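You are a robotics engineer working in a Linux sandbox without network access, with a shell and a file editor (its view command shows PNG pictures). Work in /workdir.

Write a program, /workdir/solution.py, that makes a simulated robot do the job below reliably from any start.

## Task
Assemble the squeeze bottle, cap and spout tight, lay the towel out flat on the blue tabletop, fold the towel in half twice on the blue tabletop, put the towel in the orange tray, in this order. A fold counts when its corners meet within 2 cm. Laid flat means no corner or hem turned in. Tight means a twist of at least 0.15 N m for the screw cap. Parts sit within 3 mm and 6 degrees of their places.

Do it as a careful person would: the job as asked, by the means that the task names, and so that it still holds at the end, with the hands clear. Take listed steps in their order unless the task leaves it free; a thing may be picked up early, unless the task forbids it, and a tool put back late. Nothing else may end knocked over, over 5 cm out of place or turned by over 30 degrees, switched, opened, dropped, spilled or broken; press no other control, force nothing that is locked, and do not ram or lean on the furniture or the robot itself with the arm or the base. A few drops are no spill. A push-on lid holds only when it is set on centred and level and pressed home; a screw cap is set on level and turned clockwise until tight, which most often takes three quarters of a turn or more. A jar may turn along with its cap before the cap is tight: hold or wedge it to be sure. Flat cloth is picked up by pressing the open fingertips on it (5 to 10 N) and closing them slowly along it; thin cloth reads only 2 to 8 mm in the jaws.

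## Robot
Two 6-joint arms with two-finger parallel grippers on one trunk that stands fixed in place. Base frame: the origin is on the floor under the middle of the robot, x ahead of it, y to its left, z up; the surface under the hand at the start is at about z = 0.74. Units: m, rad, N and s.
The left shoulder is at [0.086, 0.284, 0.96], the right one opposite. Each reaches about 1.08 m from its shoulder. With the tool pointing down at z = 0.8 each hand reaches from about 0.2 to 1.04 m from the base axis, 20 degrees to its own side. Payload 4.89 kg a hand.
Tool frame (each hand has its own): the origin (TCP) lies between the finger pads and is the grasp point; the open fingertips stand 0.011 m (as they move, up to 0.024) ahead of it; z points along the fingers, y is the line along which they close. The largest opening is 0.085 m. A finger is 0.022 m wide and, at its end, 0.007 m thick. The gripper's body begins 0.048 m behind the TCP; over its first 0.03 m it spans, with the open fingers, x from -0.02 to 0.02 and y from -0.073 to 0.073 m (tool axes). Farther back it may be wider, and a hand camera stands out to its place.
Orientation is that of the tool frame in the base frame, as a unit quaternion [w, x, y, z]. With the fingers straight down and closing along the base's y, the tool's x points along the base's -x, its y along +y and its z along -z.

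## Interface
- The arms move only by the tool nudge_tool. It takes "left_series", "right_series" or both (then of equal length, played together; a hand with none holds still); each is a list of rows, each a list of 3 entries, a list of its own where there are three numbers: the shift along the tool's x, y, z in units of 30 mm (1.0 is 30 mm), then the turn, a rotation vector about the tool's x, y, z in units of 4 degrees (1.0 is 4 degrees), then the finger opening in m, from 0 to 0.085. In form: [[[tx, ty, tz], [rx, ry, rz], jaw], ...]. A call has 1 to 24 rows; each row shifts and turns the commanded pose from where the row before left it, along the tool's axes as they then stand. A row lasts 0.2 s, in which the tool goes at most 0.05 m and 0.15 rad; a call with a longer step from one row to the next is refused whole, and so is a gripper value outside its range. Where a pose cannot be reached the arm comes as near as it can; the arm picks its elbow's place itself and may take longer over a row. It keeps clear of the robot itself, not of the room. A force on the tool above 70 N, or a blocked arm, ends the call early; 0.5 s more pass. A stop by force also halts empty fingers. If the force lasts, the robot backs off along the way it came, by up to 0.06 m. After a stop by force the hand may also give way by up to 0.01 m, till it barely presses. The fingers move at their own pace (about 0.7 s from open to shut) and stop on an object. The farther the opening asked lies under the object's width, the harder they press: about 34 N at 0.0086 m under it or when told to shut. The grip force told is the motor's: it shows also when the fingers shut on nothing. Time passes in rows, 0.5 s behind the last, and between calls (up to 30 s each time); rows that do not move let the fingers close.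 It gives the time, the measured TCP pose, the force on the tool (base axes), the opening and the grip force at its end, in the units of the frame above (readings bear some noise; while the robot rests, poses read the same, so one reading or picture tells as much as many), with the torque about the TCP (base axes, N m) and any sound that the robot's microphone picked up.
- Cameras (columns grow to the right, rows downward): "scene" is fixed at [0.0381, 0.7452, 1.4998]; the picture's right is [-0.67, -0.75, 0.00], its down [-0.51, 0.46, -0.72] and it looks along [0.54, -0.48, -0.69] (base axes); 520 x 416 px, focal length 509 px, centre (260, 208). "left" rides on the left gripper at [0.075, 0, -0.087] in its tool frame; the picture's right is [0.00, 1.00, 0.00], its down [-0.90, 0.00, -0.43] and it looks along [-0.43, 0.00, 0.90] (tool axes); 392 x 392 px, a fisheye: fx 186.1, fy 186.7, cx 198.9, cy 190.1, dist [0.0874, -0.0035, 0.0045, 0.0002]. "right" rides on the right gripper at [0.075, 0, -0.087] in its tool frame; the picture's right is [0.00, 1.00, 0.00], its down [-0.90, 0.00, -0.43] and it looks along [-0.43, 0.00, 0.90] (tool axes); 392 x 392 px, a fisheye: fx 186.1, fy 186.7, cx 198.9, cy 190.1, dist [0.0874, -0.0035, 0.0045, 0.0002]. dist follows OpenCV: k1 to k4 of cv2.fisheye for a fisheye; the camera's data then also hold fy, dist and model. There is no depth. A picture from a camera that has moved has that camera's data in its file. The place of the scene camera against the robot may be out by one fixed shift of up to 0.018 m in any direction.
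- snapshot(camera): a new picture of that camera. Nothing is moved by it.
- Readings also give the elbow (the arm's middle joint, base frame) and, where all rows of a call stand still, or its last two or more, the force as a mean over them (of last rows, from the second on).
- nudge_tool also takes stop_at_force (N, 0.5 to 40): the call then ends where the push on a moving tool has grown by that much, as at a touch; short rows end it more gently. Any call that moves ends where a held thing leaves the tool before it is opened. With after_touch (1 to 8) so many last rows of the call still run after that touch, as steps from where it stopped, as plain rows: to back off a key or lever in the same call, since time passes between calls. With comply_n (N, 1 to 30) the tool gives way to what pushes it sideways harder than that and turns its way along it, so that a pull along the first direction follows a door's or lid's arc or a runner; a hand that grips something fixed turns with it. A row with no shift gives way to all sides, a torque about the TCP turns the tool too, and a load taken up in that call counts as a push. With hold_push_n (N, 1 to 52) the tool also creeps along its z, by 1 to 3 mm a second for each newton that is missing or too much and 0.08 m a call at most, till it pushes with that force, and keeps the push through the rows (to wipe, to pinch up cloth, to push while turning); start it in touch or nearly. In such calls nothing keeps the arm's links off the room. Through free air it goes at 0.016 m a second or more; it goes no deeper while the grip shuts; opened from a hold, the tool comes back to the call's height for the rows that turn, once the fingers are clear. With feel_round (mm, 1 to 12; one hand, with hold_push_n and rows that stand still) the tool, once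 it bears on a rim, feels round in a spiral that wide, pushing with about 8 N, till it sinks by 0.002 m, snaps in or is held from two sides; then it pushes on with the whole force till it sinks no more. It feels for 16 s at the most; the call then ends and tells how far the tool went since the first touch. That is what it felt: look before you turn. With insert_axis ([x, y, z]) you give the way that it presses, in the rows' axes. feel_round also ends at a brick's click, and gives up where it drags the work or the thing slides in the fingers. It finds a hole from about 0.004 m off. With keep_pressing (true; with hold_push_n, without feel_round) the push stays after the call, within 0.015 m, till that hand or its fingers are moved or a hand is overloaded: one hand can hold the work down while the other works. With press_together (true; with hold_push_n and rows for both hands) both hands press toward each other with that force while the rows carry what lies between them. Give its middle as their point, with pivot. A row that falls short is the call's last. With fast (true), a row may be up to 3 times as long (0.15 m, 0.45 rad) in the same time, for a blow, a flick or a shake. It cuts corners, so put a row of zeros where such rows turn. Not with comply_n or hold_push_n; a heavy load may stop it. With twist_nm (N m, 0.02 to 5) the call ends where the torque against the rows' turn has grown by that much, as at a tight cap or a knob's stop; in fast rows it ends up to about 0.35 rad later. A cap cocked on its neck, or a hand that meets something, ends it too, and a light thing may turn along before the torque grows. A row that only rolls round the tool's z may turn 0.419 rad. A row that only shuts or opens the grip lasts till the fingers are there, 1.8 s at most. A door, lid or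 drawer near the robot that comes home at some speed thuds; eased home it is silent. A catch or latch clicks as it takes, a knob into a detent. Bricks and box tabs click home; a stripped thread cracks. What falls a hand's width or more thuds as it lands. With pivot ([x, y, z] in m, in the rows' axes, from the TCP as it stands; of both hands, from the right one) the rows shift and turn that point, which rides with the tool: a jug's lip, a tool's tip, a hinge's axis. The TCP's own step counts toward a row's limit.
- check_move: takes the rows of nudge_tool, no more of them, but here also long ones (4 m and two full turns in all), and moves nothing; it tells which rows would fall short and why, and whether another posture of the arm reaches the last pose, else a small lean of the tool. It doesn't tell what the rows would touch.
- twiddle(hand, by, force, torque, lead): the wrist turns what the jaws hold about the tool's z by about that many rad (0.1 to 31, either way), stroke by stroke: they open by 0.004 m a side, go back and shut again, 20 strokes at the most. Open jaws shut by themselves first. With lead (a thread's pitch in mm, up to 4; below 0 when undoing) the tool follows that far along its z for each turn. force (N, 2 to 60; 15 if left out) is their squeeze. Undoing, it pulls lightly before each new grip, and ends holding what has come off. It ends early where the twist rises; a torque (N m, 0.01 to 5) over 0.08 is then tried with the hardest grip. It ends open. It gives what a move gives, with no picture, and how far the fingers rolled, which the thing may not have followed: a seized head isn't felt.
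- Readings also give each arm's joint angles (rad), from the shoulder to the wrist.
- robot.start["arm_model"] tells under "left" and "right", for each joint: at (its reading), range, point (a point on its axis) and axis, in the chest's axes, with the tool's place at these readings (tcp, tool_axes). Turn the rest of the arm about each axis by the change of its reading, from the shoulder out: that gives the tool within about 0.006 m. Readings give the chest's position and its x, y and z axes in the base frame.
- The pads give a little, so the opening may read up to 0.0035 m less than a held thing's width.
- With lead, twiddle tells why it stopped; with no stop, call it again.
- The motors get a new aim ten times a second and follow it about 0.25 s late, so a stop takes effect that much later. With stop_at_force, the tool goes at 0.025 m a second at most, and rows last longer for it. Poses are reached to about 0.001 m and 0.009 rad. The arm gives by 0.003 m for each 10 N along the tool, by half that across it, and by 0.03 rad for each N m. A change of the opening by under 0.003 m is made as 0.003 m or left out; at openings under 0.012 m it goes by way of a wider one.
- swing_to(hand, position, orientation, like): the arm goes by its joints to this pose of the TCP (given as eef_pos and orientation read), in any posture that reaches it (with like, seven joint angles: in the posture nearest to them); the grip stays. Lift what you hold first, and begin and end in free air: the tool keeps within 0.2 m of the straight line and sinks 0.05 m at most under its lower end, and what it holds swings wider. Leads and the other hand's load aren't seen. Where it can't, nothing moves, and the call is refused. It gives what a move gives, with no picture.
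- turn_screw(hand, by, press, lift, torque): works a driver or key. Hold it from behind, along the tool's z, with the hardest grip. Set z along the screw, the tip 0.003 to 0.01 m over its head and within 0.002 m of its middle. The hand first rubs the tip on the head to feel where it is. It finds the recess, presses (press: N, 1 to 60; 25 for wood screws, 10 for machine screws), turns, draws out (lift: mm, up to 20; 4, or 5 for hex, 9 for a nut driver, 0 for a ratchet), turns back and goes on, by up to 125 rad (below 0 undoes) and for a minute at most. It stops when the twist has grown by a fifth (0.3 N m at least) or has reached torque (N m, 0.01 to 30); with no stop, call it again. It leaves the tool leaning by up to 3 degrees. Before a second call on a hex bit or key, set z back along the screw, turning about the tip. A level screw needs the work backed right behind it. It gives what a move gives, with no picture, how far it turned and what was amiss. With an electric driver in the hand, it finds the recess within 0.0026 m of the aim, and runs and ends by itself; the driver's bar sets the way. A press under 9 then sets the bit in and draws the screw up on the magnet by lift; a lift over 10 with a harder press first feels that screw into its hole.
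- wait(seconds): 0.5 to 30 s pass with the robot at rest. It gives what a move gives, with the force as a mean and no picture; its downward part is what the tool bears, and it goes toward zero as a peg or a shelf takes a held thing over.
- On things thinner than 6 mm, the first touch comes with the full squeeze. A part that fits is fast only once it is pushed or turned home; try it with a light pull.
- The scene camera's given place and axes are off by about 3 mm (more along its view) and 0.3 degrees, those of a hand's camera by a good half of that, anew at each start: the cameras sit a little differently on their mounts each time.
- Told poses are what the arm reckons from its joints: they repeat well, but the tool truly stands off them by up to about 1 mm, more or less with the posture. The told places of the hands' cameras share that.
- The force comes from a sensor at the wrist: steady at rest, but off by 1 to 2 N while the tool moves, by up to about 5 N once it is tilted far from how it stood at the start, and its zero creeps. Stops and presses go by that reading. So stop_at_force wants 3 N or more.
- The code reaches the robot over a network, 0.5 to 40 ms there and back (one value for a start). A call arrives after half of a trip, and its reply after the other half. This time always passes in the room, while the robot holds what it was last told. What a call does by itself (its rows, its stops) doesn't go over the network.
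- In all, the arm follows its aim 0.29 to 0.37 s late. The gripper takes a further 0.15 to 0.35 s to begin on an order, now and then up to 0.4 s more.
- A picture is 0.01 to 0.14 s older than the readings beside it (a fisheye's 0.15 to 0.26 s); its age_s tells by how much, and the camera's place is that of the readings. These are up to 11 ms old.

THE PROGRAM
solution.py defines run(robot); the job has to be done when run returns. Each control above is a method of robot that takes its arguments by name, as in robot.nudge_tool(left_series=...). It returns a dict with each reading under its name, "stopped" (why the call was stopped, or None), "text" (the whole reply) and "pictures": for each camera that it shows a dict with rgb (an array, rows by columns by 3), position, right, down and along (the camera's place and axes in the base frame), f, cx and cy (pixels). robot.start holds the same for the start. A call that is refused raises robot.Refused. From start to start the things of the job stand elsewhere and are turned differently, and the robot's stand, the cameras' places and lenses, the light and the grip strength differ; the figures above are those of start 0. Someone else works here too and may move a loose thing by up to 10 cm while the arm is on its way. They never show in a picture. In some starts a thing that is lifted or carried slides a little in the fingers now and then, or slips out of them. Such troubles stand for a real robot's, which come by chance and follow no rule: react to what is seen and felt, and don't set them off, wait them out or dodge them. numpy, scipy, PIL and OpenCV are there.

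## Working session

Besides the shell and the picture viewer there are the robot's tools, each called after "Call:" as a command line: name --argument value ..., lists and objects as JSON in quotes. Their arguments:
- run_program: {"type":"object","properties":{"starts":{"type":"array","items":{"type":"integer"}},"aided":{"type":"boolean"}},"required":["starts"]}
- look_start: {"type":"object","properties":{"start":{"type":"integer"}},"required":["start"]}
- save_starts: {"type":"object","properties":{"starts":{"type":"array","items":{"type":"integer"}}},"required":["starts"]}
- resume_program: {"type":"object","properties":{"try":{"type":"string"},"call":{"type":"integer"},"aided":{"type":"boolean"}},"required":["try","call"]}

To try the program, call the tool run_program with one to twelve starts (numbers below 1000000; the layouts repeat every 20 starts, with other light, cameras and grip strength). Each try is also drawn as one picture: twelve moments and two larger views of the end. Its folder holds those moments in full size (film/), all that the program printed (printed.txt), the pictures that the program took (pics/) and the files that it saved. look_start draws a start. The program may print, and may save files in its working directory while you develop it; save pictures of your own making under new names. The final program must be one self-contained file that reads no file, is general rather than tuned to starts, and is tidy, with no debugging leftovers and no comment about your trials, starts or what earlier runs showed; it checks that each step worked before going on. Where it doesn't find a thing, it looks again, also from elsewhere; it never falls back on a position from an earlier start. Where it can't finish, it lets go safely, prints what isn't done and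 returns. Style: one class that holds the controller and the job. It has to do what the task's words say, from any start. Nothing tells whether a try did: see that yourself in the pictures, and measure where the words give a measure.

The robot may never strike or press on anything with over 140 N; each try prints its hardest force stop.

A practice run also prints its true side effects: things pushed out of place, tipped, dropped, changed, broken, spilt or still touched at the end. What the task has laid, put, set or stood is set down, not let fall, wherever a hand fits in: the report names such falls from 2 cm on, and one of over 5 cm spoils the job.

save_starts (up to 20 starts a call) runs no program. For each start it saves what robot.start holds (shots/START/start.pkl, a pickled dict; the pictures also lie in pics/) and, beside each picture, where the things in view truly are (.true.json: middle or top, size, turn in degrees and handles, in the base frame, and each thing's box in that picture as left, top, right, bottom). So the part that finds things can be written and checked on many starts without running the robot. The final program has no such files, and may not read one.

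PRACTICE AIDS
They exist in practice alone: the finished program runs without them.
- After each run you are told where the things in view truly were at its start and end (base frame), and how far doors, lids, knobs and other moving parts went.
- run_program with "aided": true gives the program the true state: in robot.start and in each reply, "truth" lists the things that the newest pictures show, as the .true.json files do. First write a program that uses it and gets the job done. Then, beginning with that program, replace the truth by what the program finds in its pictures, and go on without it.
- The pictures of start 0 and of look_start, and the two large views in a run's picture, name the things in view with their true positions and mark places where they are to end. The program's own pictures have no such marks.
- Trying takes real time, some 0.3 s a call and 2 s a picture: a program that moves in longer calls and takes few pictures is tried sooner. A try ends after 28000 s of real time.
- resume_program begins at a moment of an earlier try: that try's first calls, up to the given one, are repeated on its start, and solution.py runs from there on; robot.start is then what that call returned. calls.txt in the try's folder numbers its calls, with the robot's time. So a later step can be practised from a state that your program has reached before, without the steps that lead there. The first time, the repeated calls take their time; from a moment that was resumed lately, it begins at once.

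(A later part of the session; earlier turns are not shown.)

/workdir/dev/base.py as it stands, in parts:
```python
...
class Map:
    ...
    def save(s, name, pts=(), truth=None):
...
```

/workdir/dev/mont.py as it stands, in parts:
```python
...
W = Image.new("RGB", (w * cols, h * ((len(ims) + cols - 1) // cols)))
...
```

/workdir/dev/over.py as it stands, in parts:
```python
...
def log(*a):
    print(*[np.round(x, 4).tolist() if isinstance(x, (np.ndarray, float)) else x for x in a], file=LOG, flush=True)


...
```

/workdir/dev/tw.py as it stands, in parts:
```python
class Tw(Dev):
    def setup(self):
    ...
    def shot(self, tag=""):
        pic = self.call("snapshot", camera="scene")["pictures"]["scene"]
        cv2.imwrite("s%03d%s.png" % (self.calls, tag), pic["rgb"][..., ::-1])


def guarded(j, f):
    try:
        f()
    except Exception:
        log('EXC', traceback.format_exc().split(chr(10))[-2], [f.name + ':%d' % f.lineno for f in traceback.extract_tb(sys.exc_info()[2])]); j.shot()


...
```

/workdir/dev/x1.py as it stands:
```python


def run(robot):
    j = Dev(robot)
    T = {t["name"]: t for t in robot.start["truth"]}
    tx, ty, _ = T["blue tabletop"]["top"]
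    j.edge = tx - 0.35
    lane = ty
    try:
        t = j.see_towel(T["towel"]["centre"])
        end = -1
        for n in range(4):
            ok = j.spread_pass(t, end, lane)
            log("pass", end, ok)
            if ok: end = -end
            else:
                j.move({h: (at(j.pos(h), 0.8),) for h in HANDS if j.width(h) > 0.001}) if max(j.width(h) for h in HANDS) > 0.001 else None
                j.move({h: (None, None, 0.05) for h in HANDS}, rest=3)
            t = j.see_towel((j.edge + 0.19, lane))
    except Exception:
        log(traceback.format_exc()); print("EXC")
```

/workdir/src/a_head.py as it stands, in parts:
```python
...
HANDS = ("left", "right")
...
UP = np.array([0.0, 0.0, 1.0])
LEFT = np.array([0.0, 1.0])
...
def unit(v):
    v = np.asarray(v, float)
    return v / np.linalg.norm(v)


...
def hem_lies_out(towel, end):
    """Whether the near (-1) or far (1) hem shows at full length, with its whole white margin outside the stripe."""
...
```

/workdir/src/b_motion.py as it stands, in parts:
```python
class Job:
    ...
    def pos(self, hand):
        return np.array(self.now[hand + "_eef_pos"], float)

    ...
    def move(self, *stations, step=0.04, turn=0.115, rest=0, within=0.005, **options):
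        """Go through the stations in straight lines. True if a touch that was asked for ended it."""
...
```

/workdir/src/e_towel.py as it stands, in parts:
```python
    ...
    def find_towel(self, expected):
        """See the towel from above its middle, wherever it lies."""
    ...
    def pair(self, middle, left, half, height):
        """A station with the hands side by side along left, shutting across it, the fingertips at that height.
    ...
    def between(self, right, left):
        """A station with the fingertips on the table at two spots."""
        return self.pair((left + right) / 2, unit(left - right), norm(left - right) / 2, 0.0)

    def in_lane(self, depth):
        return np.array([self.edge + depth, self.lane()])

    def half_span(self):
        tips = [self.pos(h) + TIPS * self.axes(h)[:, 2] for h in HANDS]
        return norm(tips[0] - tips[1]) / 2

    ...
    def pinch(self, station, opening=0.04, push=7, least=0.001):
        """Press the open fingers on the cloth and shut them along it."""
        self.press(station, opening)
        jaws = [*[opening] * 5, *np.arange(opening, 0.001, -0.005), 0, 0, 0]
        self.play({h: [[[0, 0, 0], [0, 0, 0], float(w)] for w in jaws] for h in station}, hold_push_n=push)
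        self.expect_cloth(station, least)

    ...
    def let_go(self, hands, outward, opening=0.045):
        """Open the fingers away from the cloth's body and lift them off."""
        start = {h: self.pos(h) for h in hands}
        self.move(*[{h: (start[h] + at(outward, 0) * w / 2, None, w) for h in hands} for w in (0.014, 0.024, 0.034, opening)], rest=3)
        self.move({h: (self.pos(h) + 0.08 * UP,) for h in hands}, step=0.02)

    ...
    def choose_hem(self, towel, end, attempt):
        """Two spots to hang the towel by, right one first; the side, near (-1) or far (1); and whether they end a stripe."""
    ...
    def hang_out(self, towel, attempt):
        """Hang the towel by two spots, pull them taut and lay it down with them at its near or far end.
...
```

```bash
cd /workdir && cat dev/mk.sh dev/over.py dev/bt.py dev/tw.py dev/y8.py dev/x7.py dev/tsum.sh dev/sum.sh dev/mont.py; nproc; free -g
```

```text
#!/bin/bash
# mk.sh x1 -> solution.py = src/*.py + dev/over.py + dev/bt.py + dev/x1.py
cd /workdir; cat src/[a-f]_*.py dev/over.py dev/bt.py dev/tw.py dev/$1.py > solution.py; python3 -m py_compile solution.py; date +%H:%M:%S


import pickle, sys, time, traceback
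LOG = open("log.txt", "w")
NAMES = {"bottle": "squeeze bottle", "tube": "dip tube", "cap": "screw cap", "spout": "spout", "seated tube": "dip tube", "tight cap": "screw cap"}


def log(*a):
    print(*[np.round(x, 4).tolist() if isinstance(x, (np.ndarray, float)) else x for x in a], file=LOG, flush=True)


class Dev(Job):
    n = 0
    truth = {}
    calls = 0
    last = {}

    def call(self, name, **a):
        r = super().call(name, **a)
        self.calls += 1
        for t in r.get("truth") or []:
            self.truth[t["name"]] = t
        if name not in ("snapshot", "check_move"):
            extra = [l for l in r["text"].split("\n") if not l.startswith(("left_", "right_", "time", "chest", "left joints", "right joints", "truth", "stops so"))]
            print(self.calls, name, "t=%.1f" % r["time"], {k: v for k, v in a.items() if "series" not in k},
                  *["| %s %s F%s T%s w%.4f" % (h[0], r[h + "_eef_pos"], r[h + "_force"], r[h + "_wrist_torque"], r[h + "_grip_width"]) for h in HANDS if h + "_series" in a or a.get("hand") == h or name == "wait"],
                  extra, file=open("trace.txt", "a"))
            for l in extra:
                if l.startswith("heard"): log("  ", self.calls, l)
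        return r

    def picture(self, hand):
        pic = super().picture(hand)
        pickle.dump(dict(pic=pic, truth=dict(self.truth), hand=hand, pos=self.pos(hand), axes=self.axes(hand), edge=self.edge), open("p%03d.pkl" % self.calls, "wb"))
        for n in ("squeeze bottle", "dip tube", "screw cap", "spout", "dip tube holder"):
            t = self.truth.get(n)
            if t:
                c = np.array(t["centre"]); old = self.last.get(n)
                if old is not None and (norm(c - old[0]) > 0.0018 or abs(t["tilt"] - old[1]) > 1):
                    rel = self.axes("left").T @ (c - self.pos("left"))
                    log("     ", self.calls, n, c, "tilt", t["tilt"], *(("inhand", (rel * 1000).round(1)) if norm(rel) < 0.09 and self.width("left") < 0.04 else ()))
                    old = None
                if old is None: self.last[n] = (c, t["tilt"])
        return pic

    def locate(self, name, *a, **k):
        p = super().locate(name, *a, **k)
        t = self.truth.get(NAMES[name])
        if t:
            c = np.array(t["centre"][:2]); y = np.radians(t["yaw"])
            if name == "spout": c = c - 0.0085 * np.array([np.cos(y), np.sin(y)])
            log(" locate", self.calls, name, "err", ((p - c) * 1000).round(1), round(np.degrees(self.nozzle - y)) if name == "spout" else "")
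        return p

    def survey(self, *a, **k):
        super().survey(*a, **k)
        log(" survey", self.calls, "edge", self.edge, "tray", self.places["tray"].middle, {k: np.round(v, 3).tolist() for k, v in self.leads.items()})
        cv2.imwrite("things%03d.png" % self.calls, self.map.things.astype(np.uint8) * 255)

    def calibrate(self, *a):
        super().calibrate(*a)
        log(" mount", self.mount["left"] * 1000)

    def draw(self, view, name, pts=(), rim=None, text="", crop=None, corners=True):
        o = view.rgb[..., ::-1].copy()
        px = lambda p: (int((view.xy[0, 0, 1] - p[1]) / view.cell), int((view.xy[0, 0, 0] - p[0]) / view.cell))
        if rim is not None:
            for p in rim[::4]: o[px(p)[1], px(p)[0]] = (0, 255, 255)
        for p in pts: cv2.drawMarker(o, px(p), (255, 0, 0), cv2.MARKER_CROSS, 12, 1)
        if "towel" in self.truth and corners:
            for p in self.truth["towel"]["own_corners"]: cv2.circle(o, px(p), 4, (0, 200, 0), 1)
        if crop: o = o[crop[0]:-crop[0], crop[1]:-crop[1]].copy()
        cv2.putText(o, text, (130, 14), 0, 0.45, (0, 255, 255))
        cv2.imwrite(name + ".png", o)


def helpers(j, h="left"):
    last = {}
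    def tell(tag):
        pic = j.picture(h)
        cv2.imwrite("s%03d_%s.png" % (j.calls, tag), pic["rgb"][..., ::-1])
        log(tag, j.calls, "pos", j.pos(h), "w", j.width(h), "F", j.force(h), "T", j.now["left_wrist_torque"], "q6", j.now["left_joint angles"][-1], j.now.get("stopped") or "")
        for n in ("squeeze bottle", "dip tube", "screw cap", "spout", "dip tube holder"):
            t = j.truth.get(n)
            if t:
                d = [v for k, v in t.items() if k not in ("name", "box", "size")]
                if last.get(n) != d: log("     ", n, d)
                last[n] = d
    def exact(p, R, jaw=None):
        j.go(h, p, R, jaw, rest=2)
        if norm(j.pos(h) - p) > 0.0004: j.go(h, p, R, rest=2)
    return tell, exact


class Tw(Dev):
    def setup(self):
        T = {t["name"]: t for t in self.robot.start["truth"]}
        self.truth.update(T)
        if "blue tabletop" not in T or "tray" not in T:
            self.call("snapshot", camera="scene")
            T = self.truth
        tx, ty, _ = T["blue tabletop"]["top"]
        self.edge = tx - 0.36
        self.places["tray"] = SimpleNamespace(middle=np.array([tx - .11, ty - .365]), axis=np.array([1., 0]), length=.3, width=.225, height=.035)
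        if "dip tube holder" in T:
            t = T["dip tube holder"]; y = np.radians(t["yaw"])
            self.places["holder"] = SimpleNamespace(middle=np.array(t["centre"][:2]), axis=np.array([np.cos(y), np.sin(y)]), length=.084, width=.052, height=.05)

    def note(self, *a):
        log("  ", self.calls, *a)

    def see_towel(self, *a, **k):
        t = super().see_towel(*a, **k)
        if t:
            tr = self.truth.get("towel")
            c = t.corners
            text = ""
            if tr:
                own = np.array(tr["own_corners"])
                gaps = [round(norm(own[i] - own[k]) * 1000) for i in range(4) for k in range(i) if norm(own[i] - own[k]) < .1]
                text = "%s %s %s" % (tr.get("lies_open"), tr.get("top_z"), gaps)
                log("see", self.calls, "t", round(self.now["time"]), text, ((own - own.mean(0)) * 1000).round().astype(int).tolist() if len(gaps) == 6 else own[:, 2])
            self.draw(t.view, "m%03d" % self.calls, c.values(), None, text, (195, 110))
        return t

    def pinch(self, station, *a, **k):
        try:
            super().pinch(station, *a, **k)
        finally:
            log("  pinch", self.calls, [(h[0], self.width(h)) for h in station])

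    def shot(self, tag=""):
        pic = self.call("snapshot", camera="scene")["pictures"]["scene"]
        cv2.imwrite("s%03d%s.png" % (self.calls, tag), pic["rgb"][..., ::-1])


def guarded(j, f):
    try:
        f()
    except Exception:
        log('EXC', traceback.format_exc().split(chr(10))[-2], [f.name + ':%d' % f.lineno for f in traceback.extract_tb(sys.exc_info()[2])]); j.shot()


def peek(j, hand, spot, toward, tag, dist=0.07):
    R = leaned(down(heading(toward)), toward, np.radians(35))
    p = at(spot, TABLE + 0.06) - at(toward, 0) * dist
    j.move({hand: (at(p, TABLE + 0.15), R, OPEN)}, {hand: (p,)}, rest=1)
    pic = j.picture(hand)
    cv2.imwrite("k%03d%s.png" % (j.calls, tag), pic["rgb"][..., ::-1])
    log(" peek", tag, j.calls, j.now["time"], j.truth["towel"]["own_corners"], j.truth["towel"]["top_z"])


class T2(Tw):
    def locate_tray(self):
        super().locate_tray()
        t = self.places["tray"]
        log("  tray", t.middle, t.axis, t.length, t.width, self.truth["orange tray"]["centre"])


def run(robot):
    j = T2(robot); j.setup()
    def f():
        j.do_towel()
        log("END", j.now["time"])
    guarded(j, f)


def run(robot):
    j = Dev(robot)
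    try:
        j.survey()
        for step in (j.place_bottle, j.fit_tube, j.fit_cap, j.fit_spout, j.free_bottle):
            log(step.__name__, j.calls, j.now["time"])
            step()
        j.picture("left")
        log("END", [(n, j.truth[n]["centre"], j.truth[n]["tilt"]) for n in ("squeeze bottle", "screw cap", "spout")])
    except Exception:
        log('EXC', traceback.format_exc().split(chr(10))[-2], [f.name + ':%d' % f.lineno for f in traceback.extract_tb(sys.exc_info()[2])]); j.picture("left")
#!/bin/bash
for d in runs/$1_start*; do echo "== ${d##*start}"; grep -vE '^ *(locate|mount|survey)' $d/log.txt | sed -E 's/np.float64//g; s/\[0\.7[0-9]+, 0\.7[0-9]+, 0\.7[0-9]+, 0\.7[0-9]+\]//; s/\(.([lr])., ([0-9.]+)\)/\2/g; s/hang (-?1) \[.*\] /hang \1 /; s/^ +[0-9]* ?//; s/folds None.*/-/' | tr '\n' ';' | sed 's/;see/\nsee/g' | cut -c1-210; echo; done
#!/bin/bash
for d in runs/$1_start*; do echo "== ${d##*start}: $(grep -E 'inhand|EXC|heard|survey|END' $d/log.txt | tail -n +2 | sed -E 's/\[0\.[0-9]+, -?0\.[0-9]+, 0\.[0-9]+\] tilt/t/; s/ +/ /g; s/dip tube/tube/; s/screw cap/cap/; s/inhand //; s/^END.*/END/; s/(survey [0-9]+).*/\1/' | grep -v ', 7[345]\.[0-9]\]' | cut -c1-150 | tr '\n' ';')"; done
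import sys
from PIL import Image, ImageDraw
# usage: mont.py out cols scale [crop l,t,r,b or -] files...
out, cols, scale, crop = sys.argv[1], int(sys.argv[2]), float(sys.argv[3]), sys.argv[4]
ims = []
for f in sys.argv[5:]:
    im = Image.open(f).convert("RGB")
    if crop != "-": im = im.crop(tuple(map(int, crop.split(","))))
    im = im.resize((int(im.width * scale), int(im.height * scale)), Image.BICUBIC)
    p = f.split("/")
    ImageDraw.Draw(im).text((3, 3), (p[1] + " " if len(p) > 2 else "") + p[-1][:-4], fill=(255, 255, 0))
    ims.append(im)
w, h = max(i.width for i in ims), max(i.height for i in ims)
W = Image.new("RGB", (w * cols, h * ((len(ims) + cols - 1) // cols)))
for k, im in enumerate(ims): W.paste(im, ((k % cols) * w, (k // cols) * h))
W.save(out)
2
               total        used        free      shared  buff/cache   available
Mem:               3           0           3           0           0           3
Swap:              0           0           0
```

```bash
cd /workdir && ls runs/037_start12/m*.png | head -40 | tr '\n' ' '; python3 dev/mont.py tmp/a.png 4 0.6 40,0,580,410 $(ls runs/037_start12/m*.png | head -8) $(ls runs/037_start8/m*.png | head -4); head -50 runs/037_start12/log.txt | cut -c1-150
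```

```text
runs/037_start12/m002.png runs/037_start12/m004.png runs/037_start12/m019.png runs/037_start12/m033.png runs/037_start12/m047.png runs/037_start12/m061.png runs/037_start12/m075.png runs/037_start12/m087.png runs/037_start12/m101.png runs/037_start12/m113.png runs/037_start12/m127.png runs/037_start12/m141.png runs/037_start12/m153.png runs/037_start12/m165.png runs/037_start12/m177.png runs/037_start12/m190.png runs/037_start12/m202.png runs/037_start12/m218.png runs/037_start12/m231.png runs/037_start12/m243.png runs/037_start12/m256.png runs/037_start12/m270.png runs/037_start12/m285.png runs/037_start12/m299.png runs/037_start12/m312.png runs/037_start12/m324.png runs/037_start12/m337.png runs/037_start12/m349.png runs/037_start12/m364.png runs/037_start12/m378.png runs/037_start12/m391.png runs/037_start12/m405.png runs/037_start12/m419.png runs/037_start12/m433.png runs/037_start12/m446.png runs/037_start12/m460.png runs/037_start12/m475.png runs/037_start12/m487.png runs/037_start12/m500.png runs/037_start12/m514.png see 2 t 2 0.3 0.8 [72] [0.741, 0.743, 0.741, 0.741]
see 4 t 4 0.3 0.8 [72] [0.741, 0.743, 0.741, 0.741]
   4 folds None 0.1971 0.3031 0.7167 0.0583
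   4 hang -1 [0.6302, -0.0091] [0.5975, 0.2168] False
  pinch 7 [('l', 0.0023), ('r', 0.009)]
see 19 t 47 0.78 0.77 [] [0.741, 0.741, 0.741, 0.741]
   19 folds None 0.2935 0.4406 0.8645 0.0672
   19 hang 1 [0.6995, -0.1915] [0.7447, 0.1585] False
  pinch 24 [('l', 0.0023), ('r', 0.007)]
see 33 t 85 0.8 0.768 [] [0.741, 0.741, 0.741, 0.741]
   33 folds None 0.3055 0.4018 0.9376 0.0284
   33 hang -1 [0.5306, -0.2132] [0.5322, 0.1624] False
  pinch 36 [('l', 0.0035), ('r', 0.0035)]
see 47 t 128 0.85 0.764 [] [0.741, 0.741, 0.741, 0.75]
   47 folds None 0.315 0.407 0.9488 0.0295
   47 hang 1 [0.7515, -0.1825] [0.7489, 0.1782] False
  pinch 52 [('l', 0.0023), ('r', 0.0043)]
see 61 t 170 0.82 0.761 [] [0.741, 0.741, 0.741, 0.741]
   61 folds None 0.3129 0.4001 0.937 0.0264
   61 hang -1 [0.5147, -0.1959] [0.5302, 0.1795] False
  pinch 66 [('l', 0.0039), ('r', 0.0031)]
see 75 t 213 0.81 0.765 [] [0.741, 0.741, 0.741, 0.751]
   75 folds None 0.3054 0.411 0.9252 0.0233
   75 hang 1 [0.7563, -0.189] [0.7464, 0.1749] False
  pinch 78 [('l', 0.0023), ('r', 0.0039)]
see 87 t 252 0.8 0.768 [] [0.741, 0.742, 0.741, 0.741]
   87 folds None 0.305 0.3983 0.9407 0.0257
   87 hang -1 [0.5357, -0.2036] [0.5333, 0.1671] False
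  pinch 92 [('l', 0.0023), ('r', 0.0035)]
see 101 t 289 0.8 0.765 [] [0.741, 0.747, 0.741, 0.749]
   101 folds None 0.305 0.412 0.9218 0.018
   101 hang 1 [0.7557, -0.1962] [0.7508, 0.1724] False
  pinch 104 [('l', 0.0027), ('r', 0.0039)]
see 113 t 328 0.89 0.759 [] [0.741, 0.747, 0.741, 0.741]
   113 folds None 0.316 0.401 0.9783 0.0206
   113 hang -1 [0.5306, -0.2023] [0.5306, 0.1732] False
  pinch 118 [('l', 0.0035), ('r', 0.0051)]
see 127 t 370 0.87 0.767 [] [0.741, 0.749, 0.741, 0.75]
   127 folds None 0.313 0.4123 0.9612 0.0233
   127 hang 1 [0.7556, -0.2015] [0.7459, 0.1745] False
  pinch 132 [('l', 0.0027), ('r', 0.0031)]
see 141 t 414 0.85 0.766 [] [0.741, 0.753, 0.741, 0.741]
   141 folds None 0.3197 0.4118 0.9163 0.0309
   141 hang -1 [0.516, -0.1897] [0.5325, 0.1869] False
  pinch 144 [('l', 0.0031), ('r', 0.0035)]
see 153 t 453 0.81 0.769 [] [0.742, 0.749, 0.741, 0.751]
   153 folds None 0.3038 0.414 0.94 0.0178
   153 hang 1 [0.7545, -0.2043] [0.7502, 0.1755] False
  pinch 156 [('l', 0.0031), ('r', 0.007)]
see 165 t 492 0.88 0.76 [] [0.741, 0.752, 0.741, 0.741]
```

View /workdir/tmp/a.png

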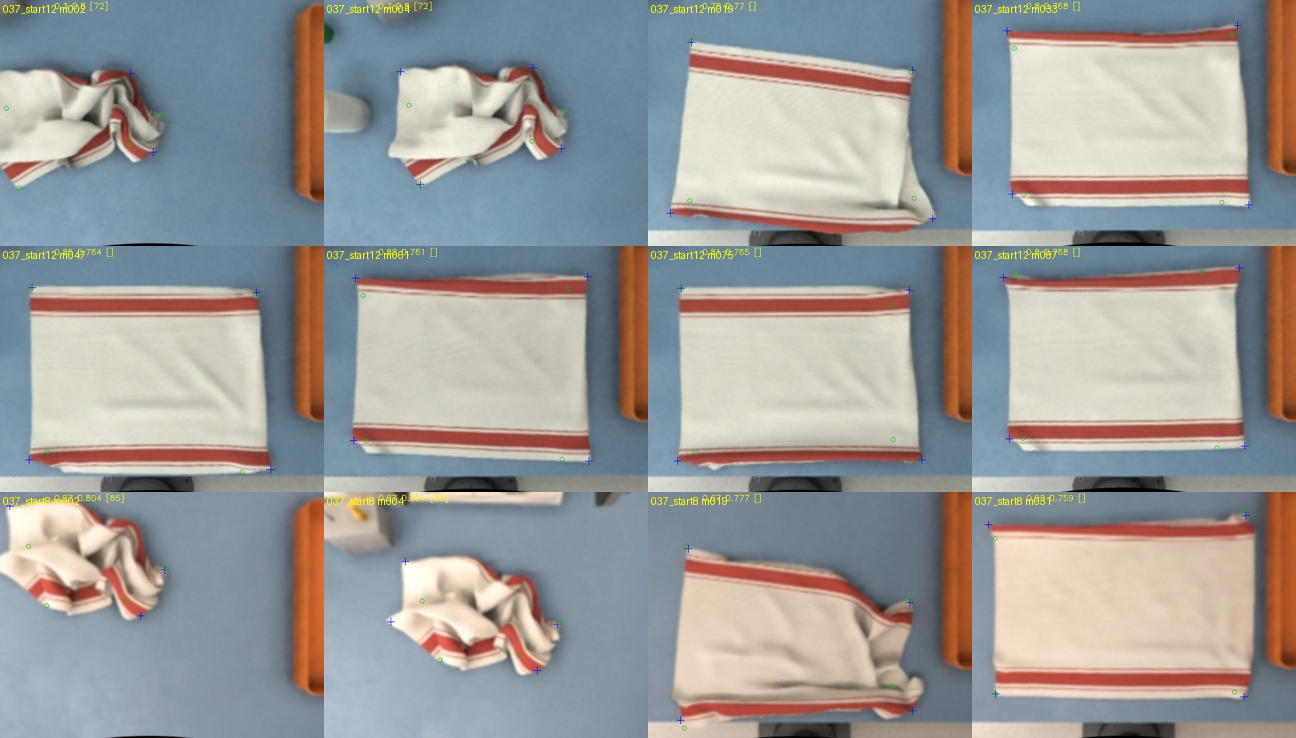

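```bash
cd /workdir
python3 - <<'EOF'
import pickle,glob,numpy as np
for s in range(20):
    f=glob.glob(f'runs/00[45]_start{s}/*survey*.pkl')
    d=pickle.load(open(sorted(f)[0],'rb'))
    if s==0: print(type(d), d.keys() if hasattr(d,'keys') else len(d))
    break
EOF
ls shots | head -30; ls shots/0 shots/0/pics 2>/dev/null
```

```text
<class 'dict'> dict_keys(['pic', 'truth', 'last'])
0
1
10
11
12
13
14
15
16
17
18
19
2
3
4
5
6
7
8
9
shots/0:
pics
start.pkl

shots/0/pics:
000_left.json
000_left.png
000_left.true.json
000_right.json
000_right.png
000_right.true.json
000_scene.json
000_scene.png
000_scene.true.json
```

```bash
cd /workdir && cat > dev/y10.py <<'EOF'


class T2(Tw):
    def side_pass(self, towel, end, bad):
        right, left, end, whole = self.choose_hem(towel, end, 0)
        along = unit(left - right)
        spots = {-1: right, 1: left}
        spots[bad] = spots[bad] - bad * 0.11 * along
        self.pinch(self.between(spots[-1], spots[1]), 0.04)
        half = self.half_span()
        def st(depth, aside, height, half):
            return self.pair(self.in_lane(depth) + (bad * aside - bad * (0.205 - half)) * LEFT, LEFT, half, height)
        self.move({h: (self.pos(h) + 0.05 * UP,) for h in HANDS}, st(0.2, 0.0, 0.36, half - 0.005), step=0.03, rest=1)
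        self.move(st(0.2, 0.0, 0.36, half + 0.05), step=0.003, stop_at_force=3)
        half = self.half_span() - 0.002
        log("half", half)
        self.shot("hang")
        if end < 0:
            path = [(0.35, 0.11, 0.35), (0.33, 0.11, 0.29), (0.27, 0.11, 0.24), (0.16, 0.11, 0.17), (0.12, 0.07, 0.12), (0.07, -0.02, 0.03), (0.06, -0.03, 0.009)]
        else:
            path = [(0.0, 0.11, 0.35), (0.02, 0.11, 0.29), (0.08, 0.11, 0.24), (0.20, 0.11, 0.17), (0.24, 0.07, 0.12), (0.30, -0.02, 0.03), (0.31, -0.03, 0.009)]
        self.move(st(*path[0], half), step=0.025, rest=3)
        self.move(*[st(*p, half) for p in path[1:4]], step=0.02)
        self.shot("mid")
        self.move(*[st(*p, half) for p in path[4:]], step=0.02)
        self.let_go(HANDS, (end, 0))
        self.held_end = end


def run(robot):
    j = T2(robot); j.setup()
    def f():
        t = j.find_towel(j.in_lane(0.18))
        end = -1 if hem_lies_out(t, -1) or t.stripes[t.view.xy[..., 0] < t.middle[0]].sum() > t.stripes[t.view.xy[..., 0] > t.middle[0]].sum() else 1
        j.side_pass(t, end, -1)
        t = j.find_towel(j.in_lane(0.18))
        j.hang_out(t, 0)
        t = j.find_towel(j.in_lane(0.18))
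        log("END", j.now["time"])
    guarded(j, f)
EOF
dev/mk.sh y10
```

```text
09:30:54
```

Call:
resume_program --try "037_start12" --call 33 --aided true

```text
start 12: the program ran to its end; ended at 171 s after 31 calls; force stops 0; side effects: none; picture: runs/038_start12/film.png
truly, at the start (base frame, m): squeeze bottle middle [0.69, 0.318, 0.804], turned -126.0 degrees; dip tube middle [0.871, 0.258, 0.806], turned -72.0 degrees; screw cap middle [0.824, 0.367, 0.752], turned -108.0 degrees; spout middle [0.884, 0.205, 0.806], turned -72.0 degrees; towel middle [0.685, 0.089, 0.757], its own corners [[0.644, 0.021, 0.741], [0.694, -0.031, 0.743], [0.704, 0.226, 0.741], [0.571, 0.205, 0.741]], 30% lying open; blue tabletop top [0.82, 0.0, 0.74], turned 90.0 degrees; tray top [0.71, -0.365, 0.744], turned -90.0 degrees; orange tray middle [0.71, -0.365, 0.757], turned -90.0 degrees
truly, at the end (base frame, m): squeeze bottle middle [0.69, 0.318, 0.804], turned -126.0 degrees; dip tube middle [0.871, 0.258, 0.806], turned -72.0 degrees; screw cap middle [0.824, 0.367, 0.752], turned -108.0 degrees; spout middle [0.884, 0.205, 0.806], turned -72.0 degrees; towel middle [0.655, -0.014, 0.742], its own corners [[0.504, -0.228, 0.741], [0.759, -0.228, 0.741], [0.763, 0.199, 0.741], [0.52, 0.187, 0.741]], 89% lying open; blue tabletop top [0.82, 0.0, 0.74], turned 90.0 degrees; tray top [0.71, -0.365, 0.744], turned -90.0 degrees; dip tube holder middle [0.879, 0.235, 0.765], turned -72.0 degrees; squeeze bottle leaflet middle [1.06, 0.18, 0.873], turned -90.0 degrees; orange tray middle [0.71, -0.365, 0.757], turned -90.0 degrees
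```

Call:
resume_program --try "037_start12" --call 19 --aided true

```text
start 12: the program ran to its end; ended at 130 s after 31 calls; force stops 0; side effects: none; picture: runs/039_start12/film.png
truly, at the start (base frame, m): squeeze bottle middle [0.69, 0.318, 0.804], turned -126.0 degrees; dip tube middle [0.871, 0.258, 0.806], turned -72.0 degrees; screw cap middle [0.824, 0.367, 0.752], turned -108.0 degrees; spout middle [0.884, 0.205, 0.806], turned -72.0 degrees; towel middle [0.685, 0.089, 0.757], its own corners [[0.644, 0.021, 0.741], [0.694, -0.031, 0.743], [0.704, 0.226, 0.741], [0.571, 0.205, 0.741]], 30% lying open; blue tabletop top [0.82, 0.0, 0.74], turned 90.0 degrees; tray top [0.71, -0.365, 0.744], turned -90.0 degrees; orange tray middle [0.71, -0.365, 0.757], turned -90.0 degrees
truly, at the end (base frame, m): squeeze bottle middle [0.69, 0.318, 0.804], turned -126.0 degrees; dip tube middle [0.871, 0.258, 0.806], turned -72.0 degrees; screw cap middle [0.824, 0.367, 0.752], turned -108.0 degrees; spout middle [0.884, 0.205, 0.806], turned -72.0 degrees; towel middle [0.623, -0.012, 0.743], its own corners [[0.475, -0.218, 0.741], [0.776, -0.224, 0.741], [0.774, 0.208, 0.741], [0.499, 0.181, 0.741]], 90% lying open; blue tabletop top [0.82, 0.0, 0.74], turned 90.0 degrees; tray top [0.71, -0.365, 0.744], turned -90.0 degrees; dip tube holder middle [0.879, 0.235, 0.765], turned -72.0 degrees; squeeze bottle leaflet middle [1.06, 0.18, 0.873], turned -90.0 degrees; orange tray middle [0.71, -0.365, 0.757], turned -90.0 degrees
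```

```bash
cd /workdir; ls -la --time-style=full-iso runs/03[89]*/log.txt runs/03[89]*/m00*.png; cat runs/03[89]*/log.txt
```

```text
-rw-r--r-- 1 agent agent    323 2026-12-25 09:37:06.200546043 +0000 runs/038_start12/log.txt
-rw-r--r-- 1 agent agent 203035 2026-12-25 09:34:16.840539853 +0000 runs/038_start12/m002.png
-rw-r--r-- 1 agent agent    318 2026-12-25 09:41:56.352556648 +0000 runs/039_start12/log.txt
-rw-r--r-- 1 agent agent 215518 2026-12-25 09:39:24.544551099 +0000 runs/039_start12/m002.png
see 2 t 86 0.8 0.768 [] [0.741, 0.741, 0.741, 0.741]
  pinch 7 [('l', 0.0023), ('r', 0.0031)]
half 0.1341
see 19 t 131 0.84 0.774 [] [0.744, 0.746, 0.741, 0.746]
   19 hang 1 [0.7262, -0.2041] [0.7558, 0.2027] True
  pinch 22 [('l', 0.0027), ('r', 0.0027)]
see 31 t 171 0.89 0.755 [] [0.741, 0.741, 0.741, 0.741]
END 170.7
see 2 t 48 0.78 0.77 [] [0.741, 0.741, 0.741, 0.741]
  pinch 5 [('l', 0.0023), ('r', 0.0027)]
half 0.1206
see 17 t 90 0.78 0.77 [] [0.741, 0.741, 0.741, 0.741]
   17 hang -1 [0.55, -0.2034] [0.5315, 0.204] True
  pinch 22 [('l', 0.0035), ('r', 0.0023)]
see 31 t 130 0.9 0.768 [] [0.741, 0.741, 0.741, 0.741]
END 130.0
```

```bash
cd /workdir && python3 dev/mont.py tmp/a.png 3 0.6 40,0,580,410 runs/038_start12/m*.png runs/039_start12/m*.png; python3 dev/mont.py tmp/b.png 4 0.63 - runs/038_start12/s*.png runs/039_start12/s*.png; python3 -c "
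from PIL import Image
a=Image.open('tmp/a.png');b=Image.open('tmp/b.png');W=Image.new('RGB',(max(a.width,b.width),a.height+b.height));W.paste(a,(0,0));W.paste(b,(0,a.height));W.save('tmp/a.png')"
```

```text
(no output)
```

View /workdir/tmp/a.png

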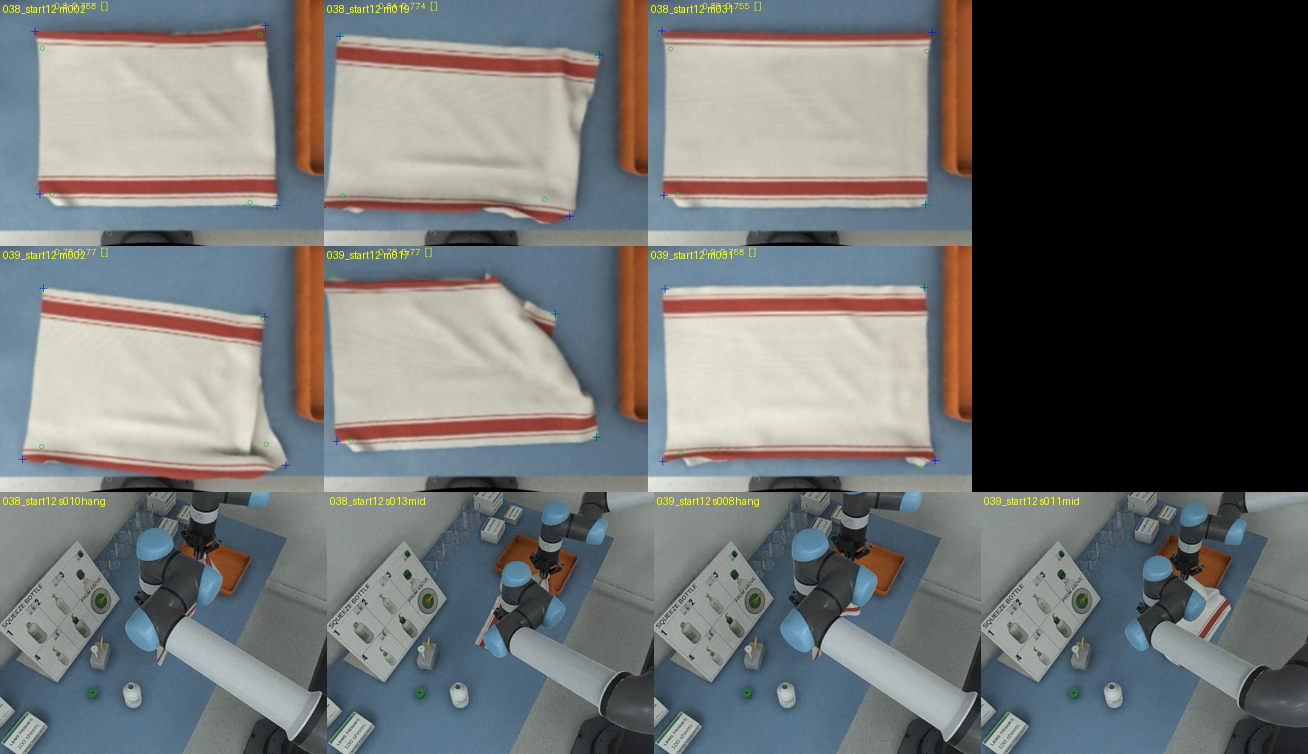

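```bash
cd /workdir
python3 - <<'EOF'
import pickle,glob,numpy as np,json
s=pickle.load(open('shots/0/start.pkl','rb'))
m=s['arm_model']['left']
print(m.keys() if hasattr(m,'keys') else m)
tcp=np.array(m['tcp']); 
for k,v in m.items(): print(k, v if k!='joints' else '')
for j in m.get('joints',[]): print(np.round(np.array(j['point'])-tcp,3), j['axis'], j['range'], j['at'])
for st in range(20):
    T={}
    for f in glob.glob(f'runs/00[45]_start{st}/*.pkl'):
        d=pickle.load(open(f,'rb'))
        t=d['truth']
        if isinstance(t,dict): T.update(t)
        else: T.update({x['name']:x for x in t})
    tx,ty,_=T['blue tabletop']['top']; e=tx-.36; lane=ty-.0125
    r=lambda n:(round(T[n]['centre'][0]-e,2),round(T[n]['centre'][1]-lane,2))
    print(st,round(e,2),round(lane,2),'leaflet',r('squeeze bottle leaflet'),T['squeeze bottle leaflet']['yaw'],'bottle',r('squeeze bottle'),'cap',r('screw cap'),'holder',r('dip tube holder'),'towel',r('towel'))
EOF
```

```text
dict_keys(['at', 'range', 'point', 'axis', 'slides', 'tcp', 'tool_axes'])
at [-0.18815, -0.13422, 0.0, 1.84062, 1.70746, 1.57149, -0.18867]
range [[-2.96706, 2.96706], [-1.65806, 1.95477], [0.0, 0.0], [0.03491, 2.86234], [-1.15192, 4.76475], [-2.96706, 2.96706], [-3.05433, 3.05433]]
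point [[0.06, 0.42, 0.0], [0.0858, 0.2844, 0.0], [0.0858, 0.2844, 0.0], [0.0054, 0.4025, 0.4212], [0.387, 0.4751, 0.3682], [0.4107, 0.3504, 0.3682], [0.5091, 0.3691, 0.2683]]
axis [[0.0, 0.0, -1.0], [-0.187, 0.9824, 0.0], [0.0, 0.0, 0.0], [-0.187, 0.9824, 0.0], [0.187, -0.9824, 0.0], [0.9824, 0.187, 0.0012], [-0.0011, -0.0009, 1.0]]
slides [False, False, False, False, False, False, False]
tcp [0.5092, 0.3693, 0.1263]
tool_axes [[-1.0, 0.0006, -0.0011], [0.0006, 1.0, 0.0009], [0.0011, 0.0009, -1.0]]
0 0.36 0.04 leaflet (0.59, 0.24) -86.0 bottle (0.38, 0.5) cap (0.11, 0.4) holder (0.39, 0.38) towel (0.29, 0.05)
1 0.41 -0.06 leaflet (0.57, 0.31) -93.0 bottle (0.3, 0.34) cap (0.13, 0.38) holder (0.4, 0.23) towel (0.25, 0.04)
2 0.36 -0.01 leaflet (0.58, 0.17) -89.0 bottle (0.28, 0.35) cap (0.11, 0.35) holder (0.39, 0.29) towel (0.26, 0.05)
3 0.36 0.04 leaflet (0.54, 0.18) -91.0 bottle (0.32, 0.26) cap (0.45, 0.47) holder (0.35, 0.4) towel (0.27, 0.0)
4 0.31 0.04 leaflet (0.56, 0.18) -88.0 bottle (0.07, 0.16) cap (0.19, 0.43) holder (0.36, 0.34) towel (0.32, 0.02)
5 0.31 0.04 leaflet (0.57, 0.26) -92.0 bottle (0.26, 0.46) cap (0.15, 0.21) holder (0.37, 0.29) towel (0.31, 0.06)
6 0.36 -0.11 leaflet (0.56, 0.28) -88.0 bottle (0.11, 0.34) cap (0.22, 0.32) holder (0.39, 0.29) towel (0.34, 0.07)
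7 0.31 -0.01 leaflet (0.53, 0.22) -90.0 bottle (0.2, 0.27) cap (0.2, 0.42) holder (0.3, 0.36) towel (0.19, 0.04)
8 0.41 0.04 leaflet (0.6, 0.18) -91.0 bottle (0.36, 0.47) cap (0.47, 0.43) holder (0.45, 0.29) towel (0.3, 0.09)
9 0.31 0.04 leaflet (0.57, 0.2) -100.0 bottle (0.45, 0.48) cap (0.3, 0.25) holder (0.34, 0.33) towel (0.25, 0.04)
10 0.31 0.09 leaflet (0.59, 0.25) -88.0 bottle (0.2, 0.28) cap (0.24, 0.48) holder (0.43, 0.27) towel (0.23, 0.01)
11 0.41 0.09 leaflet (0.59, 0.26) -94.0 bottle (0.15, 0.36) cap (0.29, 0.33) holder (0.42, 0.3) towel (0.25, 0.05)
12 0.46 -0.01 leaflet (0.6, 0.19) -90.0 bottle (0.23, 0.33) cap (0.36, 0.38) holder (0.42, 0.25) towel (0.23, 0.1)
13 0.41 -0.06 leaflet (0.57, 0.25) -96.0 bottle (0.2, 0.36) cap (0.31, 0.32) holder (0.39, 0.34) towel (0.27, 0.1)
14 0.31 0.09 leaflet (0.59, 0.22) -86.0 bottle (0.24, 0.43) cap (0.19, 0.21) holder (0.4, 0.27) towel (0.24, 0.06)
15 0.36 -0.01 leaflet (0.56, 0.18) -88.0 bottle (0.16, 0.23) cap (0.2, 0.34) holder (0.4, 0.27) towel (0.29, 0.01)
16 0.31 0.04 leaflet (0.58, 0.22) -97.0 bottle (0.23, 0.44) cap (0.21, 0.29) holder (0.39, 0.27) towel (0.31, 0.01)
17 0.31 -0.11 leaflet (0.6, 0.26) -91.0 bottle (0.09, 0.27) cap (0.23, 0.41) holder (0.44, 0.29) towel (0.27, 0.06)
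18 0.41 -0.06 leaflet (0.56, 0.21) -89.0 bottle (0.2, 0.28) cap (0.14, 0.34) holder (0.4, 0.32) towel (0.25, 0.04)
19 0.46 -0.11 leaflet (0.6, 0.2) -92.0 bottle (0.08, 0.21) cap (0.46, 0.38) holder (0.31, 0.35) towel (0.24, 0.05)
```

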